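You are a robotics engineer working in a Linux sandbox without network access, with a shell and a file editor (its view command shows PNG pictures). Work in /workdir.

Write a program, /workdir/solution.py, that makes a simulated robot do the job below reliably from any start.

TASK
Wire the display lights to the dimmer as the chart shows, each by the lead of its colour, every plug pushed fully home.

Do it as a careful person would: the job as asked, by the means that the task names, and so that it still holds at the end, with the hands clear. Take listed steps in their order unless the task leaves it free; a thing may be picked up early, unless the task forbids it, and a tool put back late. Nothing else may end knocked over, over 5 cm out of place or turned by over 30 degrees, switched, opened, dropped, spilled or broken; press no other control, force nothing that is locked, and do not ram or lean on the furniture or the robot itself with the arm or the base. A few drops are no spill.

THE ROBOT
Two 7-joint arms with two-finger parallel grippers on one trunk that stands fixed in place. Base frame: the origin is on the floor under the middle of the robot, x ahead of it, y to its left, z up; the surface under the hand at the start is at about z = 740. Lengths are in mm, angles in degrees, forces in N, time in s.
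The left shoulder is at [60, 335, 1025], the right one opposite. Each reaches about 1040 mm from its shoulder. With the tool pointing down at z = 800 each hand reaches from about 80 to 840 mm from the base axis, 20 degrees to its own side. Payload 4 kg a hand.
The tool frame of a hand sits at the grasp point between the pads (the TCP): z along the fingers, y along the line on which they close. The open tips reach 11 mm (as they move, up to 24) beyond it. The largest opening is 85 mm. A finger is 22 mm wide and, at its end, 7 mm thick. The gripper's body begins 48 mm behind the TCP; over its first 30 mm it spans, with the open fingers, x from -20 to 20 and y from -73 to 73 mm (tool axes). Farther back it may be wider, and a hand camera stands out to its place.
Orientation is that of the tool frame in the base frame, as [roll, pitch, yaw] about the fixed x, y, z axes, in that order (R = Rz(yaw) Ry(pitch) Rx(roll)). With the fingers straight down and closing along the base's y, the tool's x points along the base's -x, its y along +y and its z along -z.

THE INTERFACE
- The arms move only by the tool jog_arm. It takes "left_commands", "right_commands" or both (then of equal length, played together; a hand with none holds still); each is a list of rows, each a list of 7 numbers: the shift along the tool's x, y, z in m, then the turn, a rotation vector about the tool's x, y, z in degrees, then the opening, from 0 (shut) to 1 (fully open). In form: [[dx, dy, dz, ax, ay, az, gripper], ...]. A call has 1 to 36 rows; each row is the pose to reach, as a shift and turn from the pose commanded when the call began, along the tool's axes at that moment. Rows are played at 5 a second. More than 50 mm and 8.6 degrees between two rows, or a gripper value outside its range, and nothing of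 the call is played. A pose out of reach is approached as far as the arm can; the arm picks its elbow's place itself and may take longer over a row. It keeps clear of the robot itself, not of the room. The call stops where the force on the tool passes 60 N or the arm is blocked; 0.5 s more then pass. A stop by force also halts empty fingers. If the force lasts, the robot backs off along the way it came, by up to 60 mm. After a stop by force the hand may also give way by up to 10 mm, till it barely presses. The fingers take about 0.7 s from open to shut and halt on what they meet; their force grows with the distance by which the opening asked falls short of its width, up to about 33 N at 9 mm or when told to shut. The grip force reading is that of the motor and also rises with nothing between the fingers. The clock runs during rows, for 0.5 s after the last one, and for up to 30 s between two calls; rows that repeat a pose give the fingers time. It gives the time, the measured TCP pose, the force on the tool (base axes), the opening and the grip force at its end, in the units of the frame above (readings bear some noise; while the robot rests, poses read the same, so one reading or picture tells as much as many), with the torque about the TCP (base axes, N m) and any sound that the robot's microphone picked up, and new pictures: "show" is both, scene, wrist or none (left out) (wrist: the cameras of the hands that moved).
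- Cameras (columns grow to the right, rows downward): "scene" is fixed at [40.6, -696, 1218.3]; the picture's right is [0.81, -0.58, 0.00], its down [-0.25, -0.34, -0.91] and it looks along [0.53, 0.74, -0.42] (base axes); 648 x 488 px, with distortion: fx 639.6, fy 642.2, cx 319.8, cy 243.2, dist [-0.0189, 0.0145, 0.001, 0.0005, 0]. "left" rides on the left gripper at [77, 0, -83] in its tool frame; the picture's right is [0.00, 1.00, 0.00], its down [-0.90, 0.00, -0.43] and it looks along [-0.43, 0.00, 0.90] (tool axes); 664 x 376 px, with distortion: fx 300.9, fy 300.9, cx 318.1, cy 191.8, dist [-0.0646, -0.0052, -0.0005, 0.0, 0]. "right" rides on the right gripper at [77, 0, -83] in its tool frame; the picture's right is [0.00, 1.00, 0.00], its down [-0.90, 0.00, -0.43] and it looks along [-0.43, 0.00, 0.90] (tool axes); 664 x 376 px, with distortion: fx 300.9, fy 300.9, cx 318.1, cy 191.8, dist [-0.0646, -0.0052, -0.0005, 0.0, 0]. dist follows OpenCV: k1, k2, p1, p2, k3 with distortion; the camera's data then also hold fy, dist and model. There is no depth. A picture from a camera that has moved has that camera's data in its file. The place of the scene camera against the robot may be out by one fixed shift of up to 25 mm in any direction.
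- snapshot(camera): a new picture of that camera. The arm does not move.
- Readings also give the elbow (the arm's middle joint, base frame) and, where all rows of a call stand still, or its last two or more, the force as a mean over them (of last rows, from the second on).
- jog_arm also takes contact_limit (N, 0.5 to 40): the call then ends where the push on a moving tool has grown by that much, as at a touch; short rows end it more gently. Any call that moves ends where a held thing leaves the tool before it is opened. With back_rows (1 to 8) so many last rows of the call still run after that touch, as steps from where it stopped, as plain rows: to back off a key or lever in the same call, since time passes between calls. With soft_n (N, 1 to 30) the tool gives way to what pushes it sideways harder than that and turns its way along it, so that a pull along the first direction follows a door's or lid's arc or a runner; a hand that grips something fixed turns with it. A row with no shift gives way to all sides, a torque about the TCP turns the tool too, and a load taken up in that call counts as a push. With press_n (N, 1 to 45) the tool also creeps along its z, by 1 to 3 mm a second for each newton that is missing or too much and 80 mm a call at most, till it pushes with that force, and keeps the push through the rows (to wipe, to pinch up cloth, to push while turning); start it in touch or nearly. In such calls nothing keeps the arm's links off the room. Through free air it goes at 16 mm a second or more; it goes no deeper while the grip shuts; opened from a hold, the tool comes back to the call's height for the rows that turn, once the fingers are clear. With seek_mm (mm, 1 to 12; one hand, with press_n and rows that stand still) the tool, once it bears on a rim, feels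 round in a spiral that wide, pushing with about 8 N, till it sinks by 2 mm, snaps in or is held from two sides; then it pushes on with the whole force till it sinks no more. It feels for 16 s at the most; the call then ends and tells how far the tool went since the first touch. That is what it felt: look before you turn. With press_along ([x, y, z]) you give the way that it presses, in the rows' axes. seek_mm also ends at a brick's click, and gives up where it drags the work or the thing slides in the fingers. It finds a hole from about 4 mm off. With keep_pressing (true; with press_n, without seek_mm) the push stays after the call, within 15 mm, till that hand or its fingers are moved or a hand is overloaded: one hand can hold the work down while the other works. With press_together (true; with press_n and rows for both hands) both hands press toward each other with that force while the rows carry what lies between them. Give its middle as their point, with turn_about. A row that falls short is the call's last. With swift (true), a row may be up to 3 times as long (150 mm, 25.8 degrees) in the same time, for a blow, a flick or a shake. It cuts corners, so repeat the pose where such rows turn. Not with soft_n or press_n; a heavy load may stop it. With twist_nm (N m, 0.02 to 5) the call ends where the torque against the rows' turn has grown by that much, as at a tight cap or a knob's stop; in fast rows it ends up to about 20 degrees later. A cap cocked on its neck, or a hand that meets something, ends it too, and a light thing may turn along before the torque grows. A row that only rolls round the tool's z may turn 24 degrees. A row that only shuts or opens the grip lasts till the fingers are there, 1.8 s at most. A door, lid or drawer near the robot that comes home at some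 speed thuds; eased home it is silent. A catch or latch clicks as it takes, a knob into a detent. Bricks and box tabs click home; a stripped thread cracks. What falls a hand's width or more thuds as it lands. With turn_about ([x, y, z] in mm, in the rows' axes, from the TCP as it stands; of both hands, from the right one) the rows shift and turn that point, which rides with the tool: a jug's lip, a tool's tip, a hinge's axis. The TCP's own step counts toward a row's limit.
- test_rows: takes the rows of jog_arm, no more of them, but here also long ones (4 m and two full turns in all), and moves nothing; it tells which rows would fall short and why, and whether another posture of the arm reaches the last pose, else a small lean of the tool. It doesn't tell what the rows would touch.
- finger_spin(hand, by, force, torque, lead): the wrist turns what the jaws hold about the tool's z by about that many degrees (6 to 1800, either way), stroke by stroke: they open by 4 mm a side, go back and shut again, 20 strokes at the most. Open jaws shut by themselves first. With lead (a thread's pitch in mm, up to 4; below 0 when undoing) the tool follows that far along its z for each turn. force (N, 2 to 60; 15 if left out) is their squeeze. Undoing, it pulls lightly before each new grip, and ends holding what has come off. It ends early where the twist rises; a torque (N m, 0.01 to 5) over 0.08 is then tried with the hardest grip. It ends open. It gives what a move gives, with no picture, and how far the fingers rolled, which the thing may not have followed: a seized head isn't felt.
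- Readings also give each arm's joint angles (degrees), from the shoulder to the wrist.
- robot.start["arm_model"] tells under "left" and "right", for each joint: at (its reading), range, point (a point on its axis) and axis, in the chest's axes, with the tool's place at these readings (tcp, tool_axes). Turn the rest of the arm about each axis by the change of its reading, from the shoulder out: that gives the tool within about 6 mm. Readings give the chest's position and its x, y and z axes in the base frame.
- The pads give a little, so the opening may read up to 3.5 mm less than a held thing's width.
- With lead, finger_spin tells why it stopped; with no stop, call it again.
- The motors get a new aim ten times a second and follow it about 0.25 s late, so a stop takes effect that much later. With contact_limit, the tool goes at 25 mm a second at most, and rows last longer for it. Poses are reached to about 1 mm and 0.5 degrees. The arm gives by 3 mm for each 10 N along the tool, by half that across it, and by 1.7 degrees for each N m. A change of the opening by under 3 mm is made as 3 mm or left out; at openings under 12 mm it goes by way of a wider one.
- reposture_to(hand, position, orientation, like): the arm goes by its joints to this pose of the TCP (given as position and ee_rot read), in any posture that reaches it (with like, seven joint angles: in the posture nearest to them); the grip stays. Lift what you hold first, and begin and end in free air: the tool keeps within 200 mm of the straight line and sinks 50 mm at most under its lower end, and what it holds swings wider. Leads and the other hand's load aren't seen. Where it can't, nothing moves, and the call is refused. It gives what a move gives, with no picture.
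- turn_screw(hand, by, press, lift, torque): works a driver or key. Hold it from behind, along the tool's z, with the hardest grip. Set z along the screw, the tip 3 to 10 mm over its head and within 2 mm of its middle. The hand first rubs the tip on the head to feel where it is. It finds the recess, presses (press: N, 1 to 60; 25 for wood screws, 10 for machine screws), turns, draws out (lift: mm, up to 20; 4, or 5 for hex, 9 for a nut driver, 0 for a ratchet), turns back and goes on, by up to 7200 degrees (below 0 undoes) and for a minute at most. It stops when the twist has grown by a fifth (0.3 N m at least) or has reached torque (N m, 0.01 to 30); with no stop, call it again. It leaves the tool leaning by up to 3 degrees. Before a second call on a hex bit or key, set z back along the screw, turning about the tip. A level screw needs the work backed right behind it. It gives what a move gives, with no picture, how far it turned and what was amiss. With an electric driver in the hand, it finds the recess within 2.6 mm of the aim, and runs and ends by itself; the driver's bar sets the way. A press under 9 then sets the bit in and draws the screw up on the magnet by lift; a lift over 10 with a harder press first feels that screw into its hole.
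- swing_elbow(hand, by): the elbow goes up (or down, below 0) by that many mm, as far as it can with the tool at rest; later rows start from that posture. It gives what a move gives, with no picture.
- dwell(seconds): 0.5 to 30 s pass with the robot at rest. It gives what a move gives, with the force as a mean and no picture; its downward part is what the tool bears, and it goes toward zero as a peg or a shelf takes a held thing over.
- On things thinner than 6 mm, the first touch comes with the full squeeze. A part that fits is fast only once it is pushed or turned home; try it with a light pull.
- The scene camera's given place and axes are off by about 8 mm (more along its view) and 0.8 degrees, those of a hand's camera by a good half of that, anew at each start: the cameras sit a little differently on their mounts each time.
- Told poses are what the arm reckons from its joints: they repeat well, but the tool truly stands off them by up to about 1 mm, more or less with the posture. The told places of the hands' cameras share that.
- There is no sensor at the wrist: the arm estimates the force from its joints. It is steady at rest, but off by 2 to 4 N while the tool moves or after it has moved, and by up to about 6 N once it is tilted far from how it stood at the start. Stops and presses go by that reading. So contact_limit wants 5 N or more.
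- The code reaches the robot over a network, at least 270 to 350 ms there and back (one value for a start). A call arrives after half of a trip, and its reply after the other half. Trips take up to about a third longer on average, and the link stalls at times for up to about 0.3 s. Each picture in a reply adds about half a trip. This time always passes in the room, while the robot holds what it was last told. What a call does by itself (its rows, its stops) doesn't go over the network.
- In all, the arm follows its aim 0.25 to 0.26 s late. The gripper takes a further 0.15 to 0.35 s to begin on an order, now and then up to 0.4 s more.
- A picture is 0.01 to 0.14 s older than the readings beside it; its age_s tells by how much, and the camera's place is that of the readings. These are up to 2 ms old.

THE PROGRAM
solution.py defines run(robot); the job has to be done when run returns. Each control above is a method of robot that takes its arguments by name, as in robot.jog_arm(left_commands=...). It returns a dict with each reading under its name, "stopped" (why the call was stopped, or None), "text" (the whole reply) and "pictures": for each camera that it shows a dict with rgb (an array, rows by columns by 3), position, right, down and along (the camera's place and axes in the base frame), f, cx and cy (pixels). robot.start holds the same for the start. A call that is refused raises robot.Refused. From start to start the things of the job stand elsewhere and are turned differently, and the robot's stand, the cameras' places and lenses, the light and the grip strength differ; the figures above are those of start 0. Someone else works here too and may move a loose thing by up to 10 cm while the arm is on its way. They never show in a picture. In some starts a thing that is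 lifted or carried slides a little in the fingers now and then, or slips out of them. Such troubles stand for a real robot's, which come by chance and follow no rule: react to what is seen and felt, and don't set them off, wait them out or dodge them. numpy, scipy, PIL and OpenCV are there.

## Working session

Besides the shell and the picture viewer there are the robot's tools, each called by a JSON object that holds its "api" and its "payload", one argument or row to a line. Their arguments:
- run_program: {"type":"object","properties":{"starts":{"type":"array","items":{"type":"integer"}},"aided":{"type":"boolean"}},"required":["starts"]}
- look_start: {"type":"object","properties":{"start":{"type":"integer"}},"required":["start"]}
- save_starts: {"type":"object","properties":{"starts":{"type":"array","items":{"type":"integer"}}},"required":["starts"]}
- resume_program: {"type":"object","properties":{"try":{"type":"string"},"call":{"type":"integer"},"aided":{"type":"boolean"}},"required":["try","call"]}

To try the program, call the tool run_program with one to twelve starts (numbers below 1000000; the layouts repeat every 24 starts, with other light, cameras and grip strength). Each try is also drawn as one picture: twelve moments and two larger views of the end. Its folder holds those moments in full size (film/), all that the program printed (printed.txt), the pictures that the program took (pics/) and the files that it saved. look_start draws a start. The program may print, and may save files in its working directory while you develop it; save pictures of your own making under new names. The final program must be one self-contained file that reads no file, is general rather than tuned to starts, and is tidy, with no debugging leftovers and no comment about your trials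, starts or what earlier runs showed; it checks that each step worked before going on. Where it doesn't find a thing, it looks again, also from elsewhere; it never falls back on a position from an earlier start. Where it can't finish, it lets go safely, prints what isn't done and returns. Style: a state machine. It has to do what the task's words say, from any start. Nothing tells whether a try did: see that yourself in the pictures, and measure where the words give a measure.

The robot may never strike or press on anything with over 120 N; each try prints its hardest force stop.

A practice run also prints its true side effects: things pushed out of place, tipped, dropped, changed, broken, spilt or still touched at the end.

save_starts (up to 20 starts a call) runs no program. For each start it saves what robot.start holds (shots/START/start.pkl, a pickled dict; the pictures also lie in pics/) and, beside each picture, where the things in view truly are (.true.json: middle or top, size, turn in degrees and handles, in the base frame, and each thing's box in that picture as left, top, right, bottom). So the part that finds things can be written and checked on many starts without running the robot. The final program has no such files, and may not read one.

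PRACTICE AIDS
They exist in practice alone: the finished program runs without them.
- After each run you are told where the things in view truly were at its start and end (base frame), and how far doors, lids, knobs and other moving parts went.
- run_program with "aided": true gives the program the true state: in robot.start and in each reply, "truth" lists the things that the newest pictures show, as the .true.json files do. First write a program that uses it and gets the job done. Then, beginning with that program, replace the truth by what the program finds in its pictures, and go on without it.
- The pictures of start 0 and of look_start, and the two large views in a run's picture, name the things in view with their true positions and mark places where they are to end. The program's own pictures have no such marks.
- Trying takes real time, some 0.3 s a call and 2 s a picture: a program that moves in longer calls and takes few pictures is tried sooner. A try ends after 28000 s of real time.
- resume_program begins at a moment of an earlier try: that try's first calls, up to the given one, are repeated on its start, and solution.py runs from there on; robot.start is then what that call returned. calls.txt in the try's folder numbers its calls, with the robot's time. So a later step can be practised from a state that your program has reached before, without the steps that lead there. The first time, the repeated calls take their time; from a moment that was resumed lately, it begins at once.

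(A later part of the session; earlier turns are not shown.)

```bash
cd /workdir && cat src/10_geometry.py src/20_pictures.py
```

```text
"""Wires the display lights to the dimmer as the chart shows.

The hand cameras measure the sockets, read the chart and find the leads. Then one plug after the other is taken,
pushed home until it snaps, and looked at again at the end. The state machine is the class Job.
"""

import itertools
from collections import Counter
from dataclasses import dataclass, field, replace
from enum import Enum, auto
from functools import cached_property, lru_cache

import cv2
import numpy as np
from scipy import ndimage
from scipy.optimize import least_squares, linear_sum_assignment
from scipy.spatial.transform import Rotation

# ---------------------------------------------------------------------------
# Geometry. Lengths are in mm, angles in degrees, forces in N.
# ---------------------------------------------------------------------------

HANDS = ("left", "right")
SIDE = {"left": 1.0, "right": -1.0}
OTHER = {"left": "right", "right": "left"}
UP = np.array([0.0, 0.0, 1.0])
TABLE = 740.0
FULL_OPENING = 85.0
SHOULDER = np.array([60.0, 335.0, 1025.0])
WRIST_BEHIND_TCP = 309.0
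REACH = (270.0, 715.0)              # from shoulder to wrist, well short of the arm's ends
WRIST_RANGE = 150.0                 # the tool turns this far to both sides of a posture's middle heading
CAMERA_AT = np.array([77.0, 0.0, -83.0])


class Posture(Enum):
    """An arm with its elbow out and its wrist bent one way or the other: the tool's middle heading, and the joints."""
    INWARD = -45.0, (-40.0, 22.0, -70.0, 88.0, -160.0, -85.0, -25.0)
    OUTWARD = 135.0, (-40.0, 22.0, -70.0, 88.0, 20.0, 85.0, 155.0)

    def __init__(self, middle, joints):
        self.middle, self.joints = middle, joints


def turn(axis, angle):
    cos, sin = np.cos(np.radians(angle)), np.sin(np.radians(angle))
    return np.roll([[1.0, 0.0, 0.0], [0.0, cos, -sin], [0.0, sin, cos]], "xyz".index(axis), (0, 1))


def wrap(angle):
    return (angle + 180.0) % 360.0 - 180.0


def heading(yaw):
    return turn("z", yaw)[:, 0]


def lattice(*axes):
    """All combinations of these coordinates, one to a line."""
    return np.array(list(itertools.product(*axes)), float)


def box(x, y, z):
    """The eight corners of a box, given its three ranges."""
    return lattice(x, y, z)


@dataclass(frozen=True)
class Pose:
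    p: np.ndarray
    R: np.ndarray

    def __matmul__(self, other):
        return Pose(self.apply(other.p), self.R @ other.R)

    def apply(self, points):
        return np.asarray(points, float) @ self.R.T + self.p

    def local(self, points):
        return (np.asarray(points, float) - self.p) @ self.R

    def inverse(self):
        return Pose(-self.p @ self.R, self.R.T)

    def shifted(self, by):
        return Pose(self.p + by, self.R)

    def at_height(self, z):
        return self.shifted(UP * (z - self.p[2]))

    def nudged(self, step):
        """This pose after a shift and a turn, both in its own axes."""
        return self @ Pose(np.array(step[:3], float), Rotation.from_rotvec(step[3:], degrees=True).as_matrix())

    def step_to(self, other):
        change = self.inverse() @ other
        return np.r_[change.p, Rotation.from_matrix(change.R).as_rotvec(degrees=True)]

    @property
    def yaw(self):
        return float(np.degrees(np.arctan2(self.R[1, 0], self.R[0, 0])))


def level_pose(position, yaw):
    return Pose(np.array(position, float), turn("z", yaw))


def tool_axes(yaw, lean=0.0):
    """Fingers down and the camera behind, facing along yaw; lean swings the tips ahead."""
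    return turn("z", yaw) @ turn("y", 180.0 - lean)


def tool_yaw(pose):
    """The way that a tool faces, as in tool_axes."""
    return float(np.degrees(np.arctan2(-pose.R[0, 1], pose.R[1, 1])))


def camera_over(position, yaw, lean):
    """The tool's pose that puts its camera at this position."""
    axes = tool_axes(yaw, lean)
    return Pose(np.array(position, float) - axes @ CAMERA_AT, axes)


def shoulder_to_wrist(hand, pose):
    return pose.apply([0.0, 0.0, -WRIST_BEHIND_TCP]) - SHOULDER * [1.0, SIDE[hand], 1.0]


def facing(hand, posture, pose):
    """How far the wrist is turned from its middle when the tool has this pose."""
    return wrap(tool_yaw(pose) - SIDE[hand] * posture.middle)


def in_reach(hand, posture, pose, spare=0.0):
    """Whether the arm reaches this pose, with so many mm and degrees to spare."""
    return (REACH[0] + spare <= np.linalg.norm(shoulder_to_wrist(hand, pose)) <= REACH[1] - spare
            and abs(facing(hand, posture, pose)) <= WRIST_RANGE - spare)


def within_reach(hand, pose):
    """The nearest pose at the same height that the arm reaches with ease."""
    arm = shoulder_to_wrist(hand, pose)
    flat = np.hypot(arm[0], arm[1])
    least, most = np.sqrt(np.maximum(np.square(REACH) - arm[2] ** 2, 1.0))
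    return pose.shifted(arm * [1.0, 1.0, 0.0] * (np.clip(flat, least + 1.0, most - 1.0) / flat - 1.0))


def tip_reach(opening):
    """How far the finger tips stand beyond the TCP; they swing on links 57 mm long."""
    return float(np.sqrt(57.1 ** 2 - (opening / 2 - 5.5) ** 2) - 32.7)


@lru_cache(maxsize=None)
def finger_parts(opening):
    """The convex parts of both fingers, as corner points in the tool's axes."""
    pad, tip = opening / 2, tip_reach(opening)
    knuckle = box((-14, 14), (pad + 8, pad + 32), (tip - 58, tip - 47))
    parts = [box((-11, 11), (pad, pad + 7), (tip - 38, tip)),
             box((-8, 8), (pad + 7, pad + 14), (tip - 47, tip - 11)),
             np.r_[box((-14, 14), (pad + 2, pad + 16), (tip - 47, tip - 38)), knuckle],
             np.r_[box((-20, 20), (pad + 1, pad + 14), (tip - 56, tip - 45)), knuckle,
                   box((-20, 20), (6, 62 + opening / 8), (-85, -65))]]
    return [part * [1, side, 1] for side in (1, -1) for part in parts]


# ---------------------------------------------------------------------------
# Pictures
# ---------------------------------------------------------------------------

class View:
    """One picture of a hand's camera, with the place from which it was taken."""

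    def __init__(self, picture, hand, tool, opening, mounts):
        self.rgb = np.asarray(picture["rgb"])
        self.hand, self.tool, self.opening, self.mounts = hand, tool, opening, mounts
        axes = np.array([picture["right"], picture["down"], picture["along"]], float).T
        self.told = Pose(np.array(picture["position"], float), Rotation.from_matrix(axes).as_matrix())
        self.focal = np.array([picture["f"], picture.get("fy", picture["f"])], float)
        self.centre = np.array([picture["cx"], picture["cy"]], float)
        self.distortion = np.array(picture.get("dist", np.zeros(5)), float)

    @property
    def pose(self):
        """The camera's place, corrected by what is known of its mount."""
        return self.told @ self.mounts[self.hand]

    def project(self, points, pose=None):
        local = (pose or self.pose).local(points)
        depth = np.maximum(local[..., 2], 1e-3)
        x, y = np.clip(local[..., 0] / depth, -1.5, 1.5), np.clip(local[..., 1] / depth, -1.0, 1.0)
        k1, k2, p1, p2, k3 = self.distortion
        r2 = x * x + y * y
        gain = 1 + r2 * (k1 + r2 * (k2 + r2 * k3))
        bent = np.stack([x * gain + 2 * p1 * x * y + p2 * (r2 + 2 * x * x),
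                         y * gain + p1 * (r2 + 2 * y * y) + 2 * p2 * x * y], -1)
        return bent * self.focal + self.centre

    def on_plane(self, pixels, origin, normal):
        """Where the rays through these pixels meet a plane."""
        pixels = np.asarray(pixels, float)
        matrix = np.array([[self.focal[0], 0, self.centre[0]], [0, self.focal[1], self.centre[1]], [0, 0, 1]])
        flat = cv2.undistortPoints(pixels.reshape(-1, 1, 2), matrix, self.distortion).reshape(-1, 2)
        pose = self.pose
        rays = np.c_[flat, np.ones(len(flat))] @ pose.R.T
        points = pose.p + rays * (((origin - pose.p) @ normal) / (rays @ normal))[:, None]
        return points.reshape(pixels.shape[:-1] + (3,))

    @property
    def table_points(self):
        """For each pixel, where its ray meets the plane of the table."""
        pixels = np.moveaxis(np.mgrid[:self.rgb.shape[0], :self.rgb.shape[1]][::-1], 0, -1)
        return self.on_plane(pixels, UP * TABLE, UP)

    def sample(self, image, points):
        """An image of this view, read off at a grid of points in space; zero outside it."""
        pixels = self.project(points).astype(np.float32)
        return cv2.remap(image, pixels[..., 0], pixels[..., 1], cv2.INTER_LINEAR)

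    def covered_by(self, parts, margin=0):
        """The pixels that these convex parts cover."""
        mask = np.zeros(self.rgb.shape[:2], np.uint8)
        for part in parts:
            if self.pose.local(part)[:, 2].min() > 10:
                cv2.fillConvexPoly(mask, cv2.convexHull(np.round(self.project(part)).astype(np.int32)), 1)
        return cv2.dilate(mask, disc(margin)) > 0

    def unhidden(self, margin):
        """One where the picture shows the room, zero at its rim and on the fingers."""
        mask = ~self.covered_by([self.tool.apply(part) for part in finger_parts(self.opening)], margin)
        mask[:2] = mask[-2:] = mask[:, :2] = mask[:, -2:] = False
        return mask.astype(np.float32)

    @cached_property
    def balanced(self):
        """The picture, scaled so that the pale table top reads one in each channel."""
        image = cv2.GaussianBlur(self.rgb.astype(np.float32), (0, 0), 0.6)
        pixels = image[:260:3, ::3].reshape(-1, 3)
        light = pixels.sum(1)
        low, high = np.percentile(light, [55, 92])
        return image / np.median(pixels[(light >= low) & (light <= high)], 0)

    @cached_property
    def grey(self):
        return self.balanced.mean(2)

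    @cached_property
    def colours(self):
        """For each colour of lead, how much of each pixel it covers."""
        red, green, blue = np.moveaxis(self.balanced + 0.02, 2, 0)
        tints = {"red": (red - green) / (red + green), "blue": (blue - red) / (blue + red),
                 "yellow": (green - blue) / (green + blue)}
        shares = {colour: np.clip((tint - 0.05) / 0.34, 0, 1) for colour, tint in tints.items()}
        shares["red"] *= np.clip(1 - 2 * shares["yellow"], 0, 1)
        bright = self.balanced.max(2)
        ground = cv2.morphologyEx(cv2.blur(bright, (3, 3)), cv2.MORPH_CLOSE, np.ones((51, 51), np.uint8))
        untinted = np.clip(1.3 - 2 * np.max([*shares.values()], 0), 0, 1)
        shares["black"] = np.clip((0.72 - bright / (ground + 0.01)) / 0.38, 0, 1) * untinted
        return shares


def disc(radius):
    return cv2.getStructuringElement(cv2.MORPH_ELLIPSE, (2 * int(radius) + 1,) * 2)


def grid(frame, xs, ys, zs):
    """Points along two of a frame's axes; the third is given as one number."""
    return frame.apply(np.stack(np.meshgrid(xs, ys, zs, indexing="ij"), -1).squeeze())


def peak_offset(before, at, after):
    return 0.5 * (before - after) / min(before - 2 * at + after, -1e-9)


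def peak(profile):
    """Where a profile is highest, to a fraction of a step."""
    k = 1 + int(np.argmax(profile[1:-1]))
    return k + float(np.clip(peak_offset(*profile[k - 1:k + 2]), -1, 1))
```

```bash
cd /workdir && cat src/40_plugs.py src/50_planning.py
```

```text
# ---------------------------------------------------------------------------
# Plugs and cords. A plug's frame sits in the middle of its body, with x
# toward its tip and z up.
# ---------------------------------------------------------------------------

PLUG_WIDTH = {"round": 12.0, "flat": 16.0}
PLUG_HEIGHT = 12.0
PLUG_FRONT, PLUG_TIP, PLUG_REAR = 13.5, 23.0, -13.0
CORD_WIDTH = 4.5
CORD_START = 36.0                   # from a plug's middle to the nearest place where the fingers can take its cord
LEAD_LENGTH = 540.0                 # between the middles of its plugs


def plug_parts(width):
    """A plug's body and the stiff part of its cord, as corner points."""
    return [box((PLUG_REAR, PLUG_FRONT), (-width / 2, width / 2), (-6, 6)), box((-25, PLUG_REAR), (-4, 4), (-4, 4))]


def weighted(*groups):
    """Probes: points and their weights, from groups of points that share a weight among them."""
    return (np.concatenate([points for _, points in groups]),
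            np.concatenate([np.full(len(points), weight / len(points)) for weight, points in groups]))


def plug_probes(width, heights):
    """Probes on and around a plug, at which its colour sums to about one on a true plug."""
    edge, rear, front = width / 2 - 0.8, PLUG_REAR + 0.8, PLUG_FRONT - 0.8
    return weighted((0.4, lattice(np.linspace(rear, front - 3, 7), (-edge, edge), heights)),
                    (0.1, lattice((rear,), (-edge, edge), heights)),
                    (0.15, lattice((front,), np.linspace(-edge, edge, 4), heights[-1:])),
                    (0.15, lattice((-9, -3, 3, 9), (0,), heights[-1:])),
                    (0.2, lattice((-16, -19, -22, -26, -30), (0,), (-1,))),
                    (-0.4, lattice((-10, 0, 10), (-edge - 8, edge + 8), (0,))),
                    (-0.1, lattice((27, 30, 33), (0,), (-1,))),
                    (-0.1, lattice((-22,), (-8, 8), (0,))))


def cord_probes(rear, front):
    """The same for a straight piece of cord."""
    along = np.linspace(rear, front, 7)
    return weighted((1.1, lattice(along, (-1.3, 0, 1.3), (0,))), (-0.3, lattice(along, (-5.5, 5.5), (0,))))


def placed(points, places):
    """Points of a frame, set down at each of these places (x, y, z, yaw)."""
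    cos, sin = np.cos(np.radians(places[:, 3:])), np.sin(np.radians(places[:, 3:]))
    x, y, z = points.T
    return places[:, None, :3] + np.stack([cos * x - sin * y, sin * x + cos * y, z + 0 * cos], -1)


def places_around(pose, steps):
    """Places (x, y, z, yaw) at these steps (ahead, left, up, turn) from a level pose."""
    return np.c_[pose.apply(steps[:, :3]), pose.yaw + steps[:, 3]]


def pose_at(place):
    return level_pose(place[:3], place[3])


def rate(view, image, probes, places):
    """The weighted sum of an image over the probes, set down at each of these places."""
    points, weights = probes
    return np.concatenate([view.sample(image, placed(points, some)) @ weights
                           for some in np.array_split(places, len(places) // 8000 + 1)])


def fit(view, evidence, width, place):
    """The level plug near this place that fits the picture best, and how well."""
    probes, steps = plug_probes(width, (-5.2, 0, 5.2)), np.arange(-2, 3)
    moves = lattice(steps, steps, (0,), steps * 3.5)
    for size in (2.0, 1.0, 0.5, 0.25):
        places = place + size * moves
        scores = rate(view, evidence, probes, places)
        place = places[np.argmax(scores)]
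    return pose_at(place), float(scores.max())


class Sight:
    """What one view shows of the leads on the table in front of the row."""

    def __init__(self, view, row, depth, seated):
        self.view, self.row, self.depth = view, row, depth
        boxes = [row.apply(box((-1, 90), (along, along + 40), (0, 62))) for along in np.arange(-700.0, 700.0, 40.0)]
        ahead = row.local(view.table_points)[..., 0]
        shown = view.unhidden(3) * (ahead < 0) * (ahead > -depth) * ~view.covered_by(boxes)
        self.shares = {colour: share * shown for colour, share in view.colours.items()}
        self.clutter = np.max([*self.shares.values()], 0)
        self.loose = ~view.covered_by([pose.apply(part) for pose in seated for part in plug_parts(16)], 3)

    def plugs(self, colour, width):
        """The loose plugs of this colour, best first. Where another lead covers one, that counts half."""
        view = self.view
        reach = 1.2 * (view.pose.p[2] - TABLE)
        steps = np.arange(-reach, reach, 2.5)
        spots = grid(level_pose([*view.pose.p[:2], TABLE + PLUG_HEIGHT / 2], 0.0), steps, steps, 0.0)
        own = cv2.GaussianBlur(view.sample(self.shares[colour] * self.loose, spots), (0, 0), 1.8)
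        own *= np.hypot(steps[:, None], steps) < reach
        seeds = spots[own > 0.33][np.argsort(-own[own > 0.33])[:1500]]
        if not len(seeds):
            return []
        places = np.c_[np.repeat(seeds, 18, 0), np.tile(np.arange(0.0, 360.0, 20.0), len(seeds))]
        evidence = np.maximum(self.shares[colour], 0.5 * self.clutter) * self.loose
        scores = rate(view, evidence, plug_probes(width, (0,)), places)
        found = []
        while len(found) < 12 and scores.max() > 0.45:
            best = places[np.argmax(scores)]
            scores[np.linalg.norm(places[:, :2] - best[:2], axis=1) < 11] = 0
            found += [Piece(colour, width, *fit(view, evidence, width, best + [0, 0, 0, about]), self)
                      for about in (0, 180)]
        return distinct(plug for plug in found if plug.score > 0.6)

    def cord_near(self, piece):
        """The pieces of cord that this view shows at and near one that another view showed."""
        found = []
        for along in (0.0, -10.0, 10.0, -20.0, 20.0):
            steps = lattice((along,), np.arange(-22.0, 22.1, 0.5), (0,), np.arange(-40.0, 41.0, 4.0))
            places = places_around(piece.pose, steps)
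            scores = rate(self.view, self.shares[piece.colour], cord_probes(-11, 11), places)
            best = np.argmax(scores - np.abs(steps[:, 1]) / 80)
            if scores[best] > 0.6 and piece.arc - along >= CORD_START:
                found.append(replace(piece, pose=pose_at(places[best]), sight=self, arc=piece.arc - along))
        return found


@dataclass(eq=False)
class Piece:
    """A plug, or a piece of cord with its x toward the plug that is to be fetched by it."""
    colour: str
    width: float
    pose: Pose
    score: float
    sight: Sight
    arc: float = 0.0                # along the cord to that plug
    hangs: bool = False             # the cord runs on over the table's edge
    on_edge: bool = False           # a flat plug that stands on its narrow side
    urgent: bool = False            # that plug lies where other leads will cover it, or is hidden already

    XS, YS = np.arange(-60.0, 61.0), np.arange(-28.0, 29.0)

    @property
    def is_plug(self):
        return self.arc == 0

    @property
    def height(self):
        return PLUG_HEIGHT if self.is_plug else CORD_WIDTH

    @property
    def from_row(self):
        return -self.sight.row.local(self.pose.p)[0]

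    @cached_property
    def strays(self):
        """Two maps over XS and YS: of all that lies on, under or beside this piece, and of its bulky parts."""
        view, shares = self.sight.view, dict(self.sight.shares)
        own = [box((-70, -25 if self.is_plug else 70), (-5, 5), (-5 if self.is_plug else 0, 0))]
        if self.is_plug:
            own += plug_parts(self.width)
            tip = box((PLUG_FRONT, PLUG_TIP + 1), (-self.width / 2, self.width / 2), (-6, 3))
            shares["black"] = shares["black"] * ~view.covered_by([self.pose.apply(tip)], 1)
        shares[self.colour] = shares[self.colour] * ~view.covered_by(map(self.pose.apply, own), 2)
        taken = view.sample(np.max([*shares.values()], 0), grid(self.pose, self.XS, self.YS, 0.0)) > 0.55
        return [cv2.morphologyEx(taken.astype(np.uint8), cv2.MORPH_OPEN, shape) for shape in (disc(1), disc(4))]

    def stray_area(self, middle, half_length, half_width, bulky=False):
        return int(self.strays[bulky][np.abs(self.XS - middle) <= half_length][:, np.abs(self.YS) <= half_width].sum())


def distinct(plugs):
    """The best of these plugs, without those that overlap a better one."""
    kept = []
    for plug in sorted(plugs, key=lambda plug: -plug.score):
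        offsets = [np.abs(other.pose.local(plug.pose.p)) for other in kept]
        if not any(offset[0] < 24 and offset[1] < 10 for offset in offsets):
            kept.append(plug)
    return kept


def follow_cord(sights, plug, length):
    """The visible pieces of the cord that leaves a plug; it is followed under other leads too."""
    steps, probes = lattice((0,), np.arange(-3.0, 3.1, 0.75), (0,), np.arange(-48.0, 49.0, 6.0)), cord_probes(0, 15)
    pose, pieces, hidden = plug.pose.nudged([-24, 0, 0, 0, 0, 180]), [], 0
    for arc in np.arange(30.0, length, 6.0):
        sag = min(arc / 120, 1.0) * (plug.pose.p[2] - TABLE - CORD_WIDTH / 2)
        places = places_around(pose.at_height(plug.pose.p[2] - sag), steps)
        own = np.array([rate(sight.view, sight.shares[plug.colour], probes, places) for sight in sights])
        any_lead = np.max([rate(sight.view, sight.clutter, probes, places) for sight in sights], 0)
        best = np.argmax(own.max(0) + 0.3 * any_lead - np.abs(steps[:, 1]) / 25 - np.abs(steps[:, 3]) / 160)
        pose = pose_at(places[best]).nudged([6, 0, 0, 0, 0, 0])
        score = float(own[:, best].max())
        hidden = 0 if score > 0.35 else hidden + 1
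        if hidden > 5:
            break
        if score > 0.55 and arc >= CORD_START:
            lying = pose.nudged([0, 0, 0, 0, 0, 180]).at_height(TABLE + CORD_WIDTH / 2)
            clearest = sights[np.argmax(own[:, best])]
            pieces.append(replace(plug, width=CORD_WIDTH, pose=lying, sight=clearest, arc=float(arc)))
    return pieces


def far_end(sights, colour, seat):
    """The pieces of cord by which the other end of a lead that is home at one end can be fetched."""
    pieces = follow_cord(sights, Piece(colour, CORD_WIDTH, seat, 0.5, sights[0]), LEAD_LENGTH - CORD_START)
    hangs = any(piece.from_row > piece.sight.depth - 50 for piece in pieces[-1:])
    outward = [replace(piece, pose=piece.pose.nudged([0, 0, 0, 0, 0, 180]), arc=LEAD_LENGTH - piece.arc, hangs=hangs)
               for piece in pieces[::-2] if piece.arc > 200]
    lost = not outward or not hangs and outward[0].arc > 180
    return outward + (hanging_end(sights, colour, seat) if lost else [])


def hanging_end(sights, colour, seat):
    """The pieces of a cord that runs over the table's edge, followed from that edge inward."""
    steps = lattice((30.0 - sights[0].depth,), np.arange(-380.0, 380.0), (0,), np.arange(-64.0, 65.0, 8.0))
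    places = places_around(seat.at_height(TABLE + CORD_WIDTH / 2), steps)
    scores = np.max([rate(sight.view, sight.shares[colour], cord_probes(-8, 14), places) for sight in sights], 0)
    if scores.max() < 0.6:
        return []
    beyond = pose_at(places[np.argmax(scores)]).nudged([-24, 0, 0, 0, 0, 180])
    pieces = follow_cord(sights, Piece(colour, CORD_WIDTH, beyond, 0.5, sights[0], hangs=True), 130.0)
    return [replace(piece, arc=piece.arc + 100.0) for piece in pieces[::2]]


def course(pieces):
    """Points a millimetre apart along these pieces of one lead."""
    arcs = [piece.arc for piece in pieces]
    return np.transpose([np.interp(np.arange(arcs[0], arcs[-1] + 1), arcs, coordinates)
                         for coordinates in np.transpose([piece.pose.p for piece in pieces])])


def breach(view, line, k):
    """How much the colour of a cord is broken near one point of its course."""
    way = line[min(k + 8, len(line) - 1)] - line[max(k - 8, 0)]
    frame = level_pose(line[k], np.degrees(np.arctan2(way[1], way[0])))
    strip = view.sample(view.balanced, grid(frame, np.arange(-12.0, 13.0), np.arange(-3.0, 3.1, 0.5), 0.0))
    usual = np.median(view.sample(view.balanced, line[None, max(k - 30, 0):k + 31])[0], 0)
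    return np.linalg.norm(strip - usual, axis=2).min(1).max()


def underpasses(sights, strands):
    """For each colour, at how many crossings its strands lie under one of another colour."""
    counts, courses = Counter(), [(strand[0].colour, course(strand)) for strand in strands]
    for (colour, line), (other, across) in itertools.combinations(courses, 2):
        apart = np.linalg.norm(line[:, None, :2] - across[:, :2], axis=2)
        for i, j in np.argwhere((apart < 1.0) & (apart == ndimage.minimum_filter(apart, 31)) & (colour != other)):
            view = min((sight.view for sight in sights), key=lambda view: np.linalg.norm(view.pose.p - line[i]))
            counts[colour if breach(view, line, i) > breach(view, across, j) else other] += 1
    return counts


def standing_out(view, colour, width, seat):
    """How far a plug of this colour stands out of its socket, judged by its rear edge; None if it isn't there."""
    offsets = np.arange(-18.0, 18.1, 0.25)
    across = np.linspace(-1, 1, 13) * (width / 2 - 0.7)
    strip = view.sample(view.colours[colour], grid(seat, PLUG_REAR + offsets, across, -PLUG_HEIGHT / 2))
    profile = np.minimum(strip[:, across < -3.3].mean(1), strip[:, across > 3.3].mean(1))
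    rise = ndimage.gaussian_filter1d(profile, 4.0, order=1)
    edge = offsets[0] + 0.25 * peak(rise * (offsets < 6))
    return -float(edge) if profile[(offsets > edge + 2) & (offsets < edge + 14)].mean() > 0.45 else None


# ---------------------------------------------------------------------------
# Planning of grasps, and of places at which to lay a plug down
# ---------------------------------------------------------------------------

GRIP_SHIFT = -4.0                   # at best the pads hold a plug this far ahead of its middle
CARRY_HEIGHT = 85.0                 # of a carried plug, above the table
TURNING_ROOM = 110.0                # a hand this far from the row can turn freely
TRAIL = 120.0                       # a plug that is held by its cord trails at most this far from the fingers
PINCH = 8                           # an area of stray cord, in square mm, that spoils a grip
GIVING, TAKING = (16.0, -15.0), (-8.0, 15.0)        # shift and lean of the two hands in a hand-over
ROLL = 15.0                         # beside the row, the gripper leans this far away from it
COMB_END = 22.0                     # a stroke along a plug ends this far past its middle


class Purpose(Enum):
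    """What a hand goes down to a lead for."""
    INSERT = auto()                 # to take a plug to its socket
    HAND_OVER = auto()              # to pass a flat plug that stands on edge to the other hand, which takes it flat
    COMB = auto()                   # to push another cord off a plug
    LAY = auto()                    # to lay a plug where it can be taken better
    PRESS = auto()                  # to push a plug that is in its socket once more


@lru_cache(maxsize=None)
def gripper_points(opening):
    """Points all over the fingers, the gripper's body and its camera, in the tool's axes."""
    parts = [*finger_parts(opening), box((-45, 45), (-45, 45), (-200, -80)), box((-62, 0), (-30, 30), (-200, -100)),
             box((40, 104), (-27, 27), (-125, -58))]
    points = [a + (b - a) * share for part in parts for a, b in itertools.combinations(part, 2)
              for share in np.linspace(0, 1, 5)]
    return np.unique(np.round(points), axis=0)


def gripper_is_clear(tool, opening, row, seated):
    """Whether the gripper keeps off the table, the boxes, what stands on them, and the plugs that are home."""
    x, y, z = row.local(tool.apply(gripper_points(opening))).T
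    hits = (z < -3) | ((x > -3) & (z < 64)) | ((x > 20) & (z < 225))
    for pose in seated:
        hits |= (x > -42) & (np.abs(y - row.local(pose.p)[1]) < 11) & (np.abs(z - SOCKET_HEIGHT) < 9)
    return not hits.any()


def best_shift(plug):
    return GIVING[0] if plug.on_edge else GRIP_SHIFT


@dataclass(eq=False)
class Grasp:
    hand: str
    piece: Piece
    shift: float                    # along the piece, from its middle
    lean: float = 0.0
    roll: float = 0.0               # about the piece's length
    stroke: float = 0.0             # the fingers stay open and go this far along the piece
    about: float = 0.0              # 180 with the camera ahead of the piece
    posture: Posture = Posture.INWARD

    @property
    def opening(self):
        return self.piece.width + (14.0 if self.stroke else 7.0 if self.roll else 10.0 if self.piece.is_plug else 12.0)

    @cached_property
    def point(self):
        return self.piece.pose.apply([self.shift, 0.0, 0.0])

    @cached_property
    def plug_pose(self):
        """The plug that is moved. Held by its cord, it is taken to trail straight ahead of the fingers."""
        return self.piece.pose.nudged([min(self.piece.arc, TRAIL), 0, (PLUG_HEIGHT - self.piece.height) / 2, 0, 0, 0])

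    @cached_property
    def pinched(self):
        """The area of stray cord that would come between the pads."""
        return self.piece.stray_area(self.shift, 12, self.piece.width / 2 + (1.5 if self.piece.is_plug else 6.0))

    @cached_property
    def trodden(self):
        """The area of stray cord under and between the fingers."""
        return self.piece.stray_area(self.shift, 13, self.opening / 2 + 9)

    @cached_property
    def tool(self):
        """The tool's pose: its tips just off the table, or just above a cord that lies beside the plug."""
        axes = self.piece.pose.R @ turn("x", self.roll) @ tool_axes(self.about, self.lean)
        pads = np.concatenate([*finger_parts(self.piece.width)[::4], *finger_parts(self.opening)[::4]])
        lowest = (pads @ axes[2]).min()
        clearance = 0.5 if self.roll else 4.5 if self.piece.is_plug and self.trodden > PINCH else 1.3
        return Pose(self.point + axes[:, 2] * (clearance - self.piece.height / 2 - lowest) / axes[2, 2], axes)

    @property
    def ends(self):
        """The tool's poses at both ends of its stroke."""
        return self.tool, self.tool.shifted(self.piece.pose.R[:, 0] * self.stroke)

    @property
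    def held(self):
        return self.tool.inverse() @ self.plug_pose

    @property
    def taker(self):
        """The grasp with which the other hand would take over the plug."""
        return Grasp(OTHER[self.hand], replace(self.piece, on_edge=False), *TAKING)

    @property
    def is_in_reach(self):
        lifted = self.tool.shifted(UP * CARRY_HEIGHT)
        return all(in_reach(self.hand, self.posture, tool) for tool in (*self.ends, lifted))

    def reaches(self, seat):
        return in_reach(self.hand, self.posture, seat @ self.held.inverse())

    def held_at(self, height):
        """The plug in the tool's axes, if it lies on the table and the tool has come down to this height."""
        return self.tool.at_height(height).inverse() @ self.plug_pose

    def purpose(self, seat):
        """What this grasp is good for, with a plug that has to go to this seat."""
        if self.stroke:
            return Purpose.COMB
        if self.piece.is_plug and not (self.about or self.roll) and self.pinched < PINCH:
            if self.piece.on_edge:
                if (self.shift, self.lean) == GIVING and self.taker.reaches(seat):
                    return Purpose.HAND_OVER
            elif GRIP_SHIFT - 5 <= self.shift <= GRIP_SHIFT and self.lean >= 0 and self.reaches(seat):
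                return Purpose.INSERT
        return Purpose.LAY

    @property
    def awkwardness(self):
        """The cost of this grasp: for a poor hold, a slanted hand, other leads in the way and a doubtful sighting."""
        piece = self.piece
        if self.stroke:
            swept_on = piece.stray_area(-24.0 * np.sign(self.stroke), 7, piece.width / 2)
            hold = abs(self.stroke) / 200 + 0.25 * (self.stroke < 0) + self.trodden / 40 + min(swept_on / 15, 2.0)
        else:
            hold = abs(self.shift - best_shift(piece)) / 25 if piece.is_plug else 0.5 + piece.arc / 70
        slant = (abs(self.lean) + abs(self.roll)) / 30 + self.about / 300
        bulk = piece.stray_area(self.shift + self.stroke / 2, 11 + abs(self.stroke) / 2, self.opening / 2 + 7, True)
        crowding = self.pinched / PINCH + self.trodden / 100 + 4.0 * (self.trodden > 125 or bulk > 10)
        across = piece.hangs and SIDE[self.hand] * self.point[1] < 0
        return hold + slant + crowding + 4.0 * max(0.8 - piece.score, 0.0) + 0.4 * across

    def likeness(self, other):
        """How much this grasp should be shunned because the other one has led to nothing."""
        if other.piece.colour != self.piece.colour or bool(other.stroke) != bool(self.stroke):
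            return 0.0
        if self.stroke:
            same_plug = np.linalg.norm(other.piece.pose.p - self.piece.pose.p) < 30
            return 0.6 + 1.4 * (same_plug and other.stroke * self.stroke > 0)
        distance = np.linalg.norm(other.point - self.point)
        same_way = other.hand == self.hand and other.about == self.about
        return (distance < 26) * (0.8 + 1.0 * (distance < 8) + 0.6 * same_way)


def grasps_of(piece):
    """All the ways of taking a piece, or of combing a plug that is covered, that are worth a thought."""
    ways = [(0.0, lean) for lean in (0.0, 15.0, -15.0)]
    if piece.is_plug:
        shifts = (GRIP_SHIFT, GRIP_SHIFT - 5, 4.0, 10.0, GIVING[0], -14.0, -18.0)
        ways = [(shift, lean) for shift in shifts for lean in (0.0, 10.0, 20.0, GIVING[1])]
        if piece.from_row < 70.0:
            away = np.sign(piece.sight.row.R[:, 0] @ piece.pose.R[:, 1])
            ways += [(shift, lean, away * ROLL) for shift, lean in ways]
        plain = Grasp("left", piece, best_shift(piece))
        if plain.pinched >= PINCH or plain.trodden > 50:
            ways += [(-way * before, lean, 0.0, way * (before + COMB_END)) for way in (1, -1)
                     for before in (16.0, 23.0, 30.0, 37.0, 44.0) for lean in (0.0, 15.0, -15.0)]
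    grasps = [Grasp(hand, piece, *way, about=about) for hand in HANDS for way in ways for about in (0.0, 180.0)]
    return grasps + [replace(grasp, posture=Posture.OUTWARD) for grasp in grasps if piece.is_plug and not piece.on_edge
                     and not grasp.about and 70.0 < SIDE[grasp.hand] * piece.pose.yaw % 360.0 < 200.0]


def would_curl(plug, plugs, socket, sockets):
    """Whether a lead would get a loop in it: it lies smoothly if its left plug goes to its left socket."""
    leftward = sum(each.pose.R[:, 1] for each in plugs)
    left_plug = max(plugs, key=lambda each: each.pose.p @ leftward)
    return (plug is left_plug) != (socket is max(sockets, key=lambda each: each.along))


def is_handy(plug_pose, seat, on_edge):
    """Whether a plug can be taken from this pose straight to its seat: by one hand, or if it stands on edge by both."""
    def grip(shift, lean):
        return Pose(np.array([shift, 0.0, 0.0]), tool_axes(0.0, lean)).nudged([0, 0, -20, 0, 0, 0])

    ways = [(GIVING, TAKING)] if on_edge else [((GRIP_SHIFT, lean),) * 2 for lean in (0.0, 10.0, 20.0)]
    return any(in_reach(hand, posture, plug_pose @ grip(*first), spare=35.0)
               and in_reach(OTHER[hand] if on_edge else hand, posture, seat @ grip(*last))
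               for hand in HANDS for first, last in ways for posture in ([Posture.INWARD] if on_edge else Posture))


def places_beside(plug, sights):
    """Clear poses next to a plug, just far enough from the row for the upright gripper, the best first."""
    row = plug.sight.row
    yaw = wrap(plug.pose.yaw - row.yaw)
    if plug.from_row > 58.0 or abs(yaw) > 135.0:
        return []
    steps = lattice((-62.0, -68.0), row.local(plug.pose.p)[1] + np.arange(-60.0, 61.0, 10.0), (PLUG_HEIGHT / 2,),
                    (np.clip(yaw, -100.0, 100.0),))
    places = [pose_at(place) for place in places_around(row, steps)]
    costs = [max(Grasp("left", replace(plug, pose=place, sight=sight), GRIP_SHIFT).awkwardness for sight in sights)
             + np.linalg.norm(place.p - plug.pose.apply([45.0, 0.0, 0.0])) / 100 for place in places]
    return [places[k] for k in np.argsort(costs) if costs[k] < 3.0]


def resting_places(now, piece, straighten, sockets, sights, anchors, used):
    """Poses at which to lay a held plug, the best first: near by, clear of other leads and within its lead's length.

    A plug that is held by its cord only follows well when it is drawn straight back.
    One that its cord has tilted comes to lie level where the cord is drawn out straight behind it.
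    """
    arc, row = piece.arc, piece.sight.row
    steps = lattice(np.arange(-200.0, -119.0, 20.0), np.arange(sockets[-1].along - 60, sockets[0].along + 61, 20.0),
                    (PLUG_HEIGHT / 2,), (0, 25, -25, 50, -50, 75, -75, 100, -100, 135, -135))
    places = places_around(row, steps + [0.0, 0.0, 0.0, now.yaw - row.yaw])

    def way_from(point):
        """From this point to each place, as a complex number whose real axis is the plug's heading there."""
        return (places[:, :2] - point[:2]) @ [1, 1j] / np.exp(1j * np.radians(places[:, 3]))

    around = lattice(np.arange(-28.0, 29.0, 3.0), np.arange(-27.0, 28.0, 3.0), (-3,))
    clutter = np.max([rate(sight.view, sight.clutter, (around, np.full(len(around), 9.0)), places)
                      for sight in sights], 0)
    moved = way_from(now.p)
    costs = clutter / 30 + np.abs(moved) / 100 + np.abs(steps[:, 3]) / 60
    if arc:
        costs += (np.abs(moved.imag) + 2 * np.maximum(moved.real + 50, 0)) * arc / 3000
    if straighten:
        drawn = way_from((anchors or [piece.pose])[0].apply([-150.0, 0.0, 0.0]))
        slack = np.maximum((340.0 if anchors else 240.0) - np.abs(drawn), 0)
        costs += np.abs(np.angle(drawn, deg=True)) / 15 + slack / 30
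    fingers = placed(np.array([[-min(arc, TRAIL), 0.0, 0.0]]), places)[:, 0]
    tether = 0.72 * (LEAD_LENGTH - arc)
    costs += sum(np.maximum(np.linalg.norm(fingers - pose.p, axis=1) - tether, 0) / 4 for pose in anchors)
    costs += sum(1.0 * (np.linalg.norm(places[:, :3] - pose.p, axis=1) < 30) for pose in used)
    return [pose_at(place) for place in places[np.argsort(costs)[:600]]]
```

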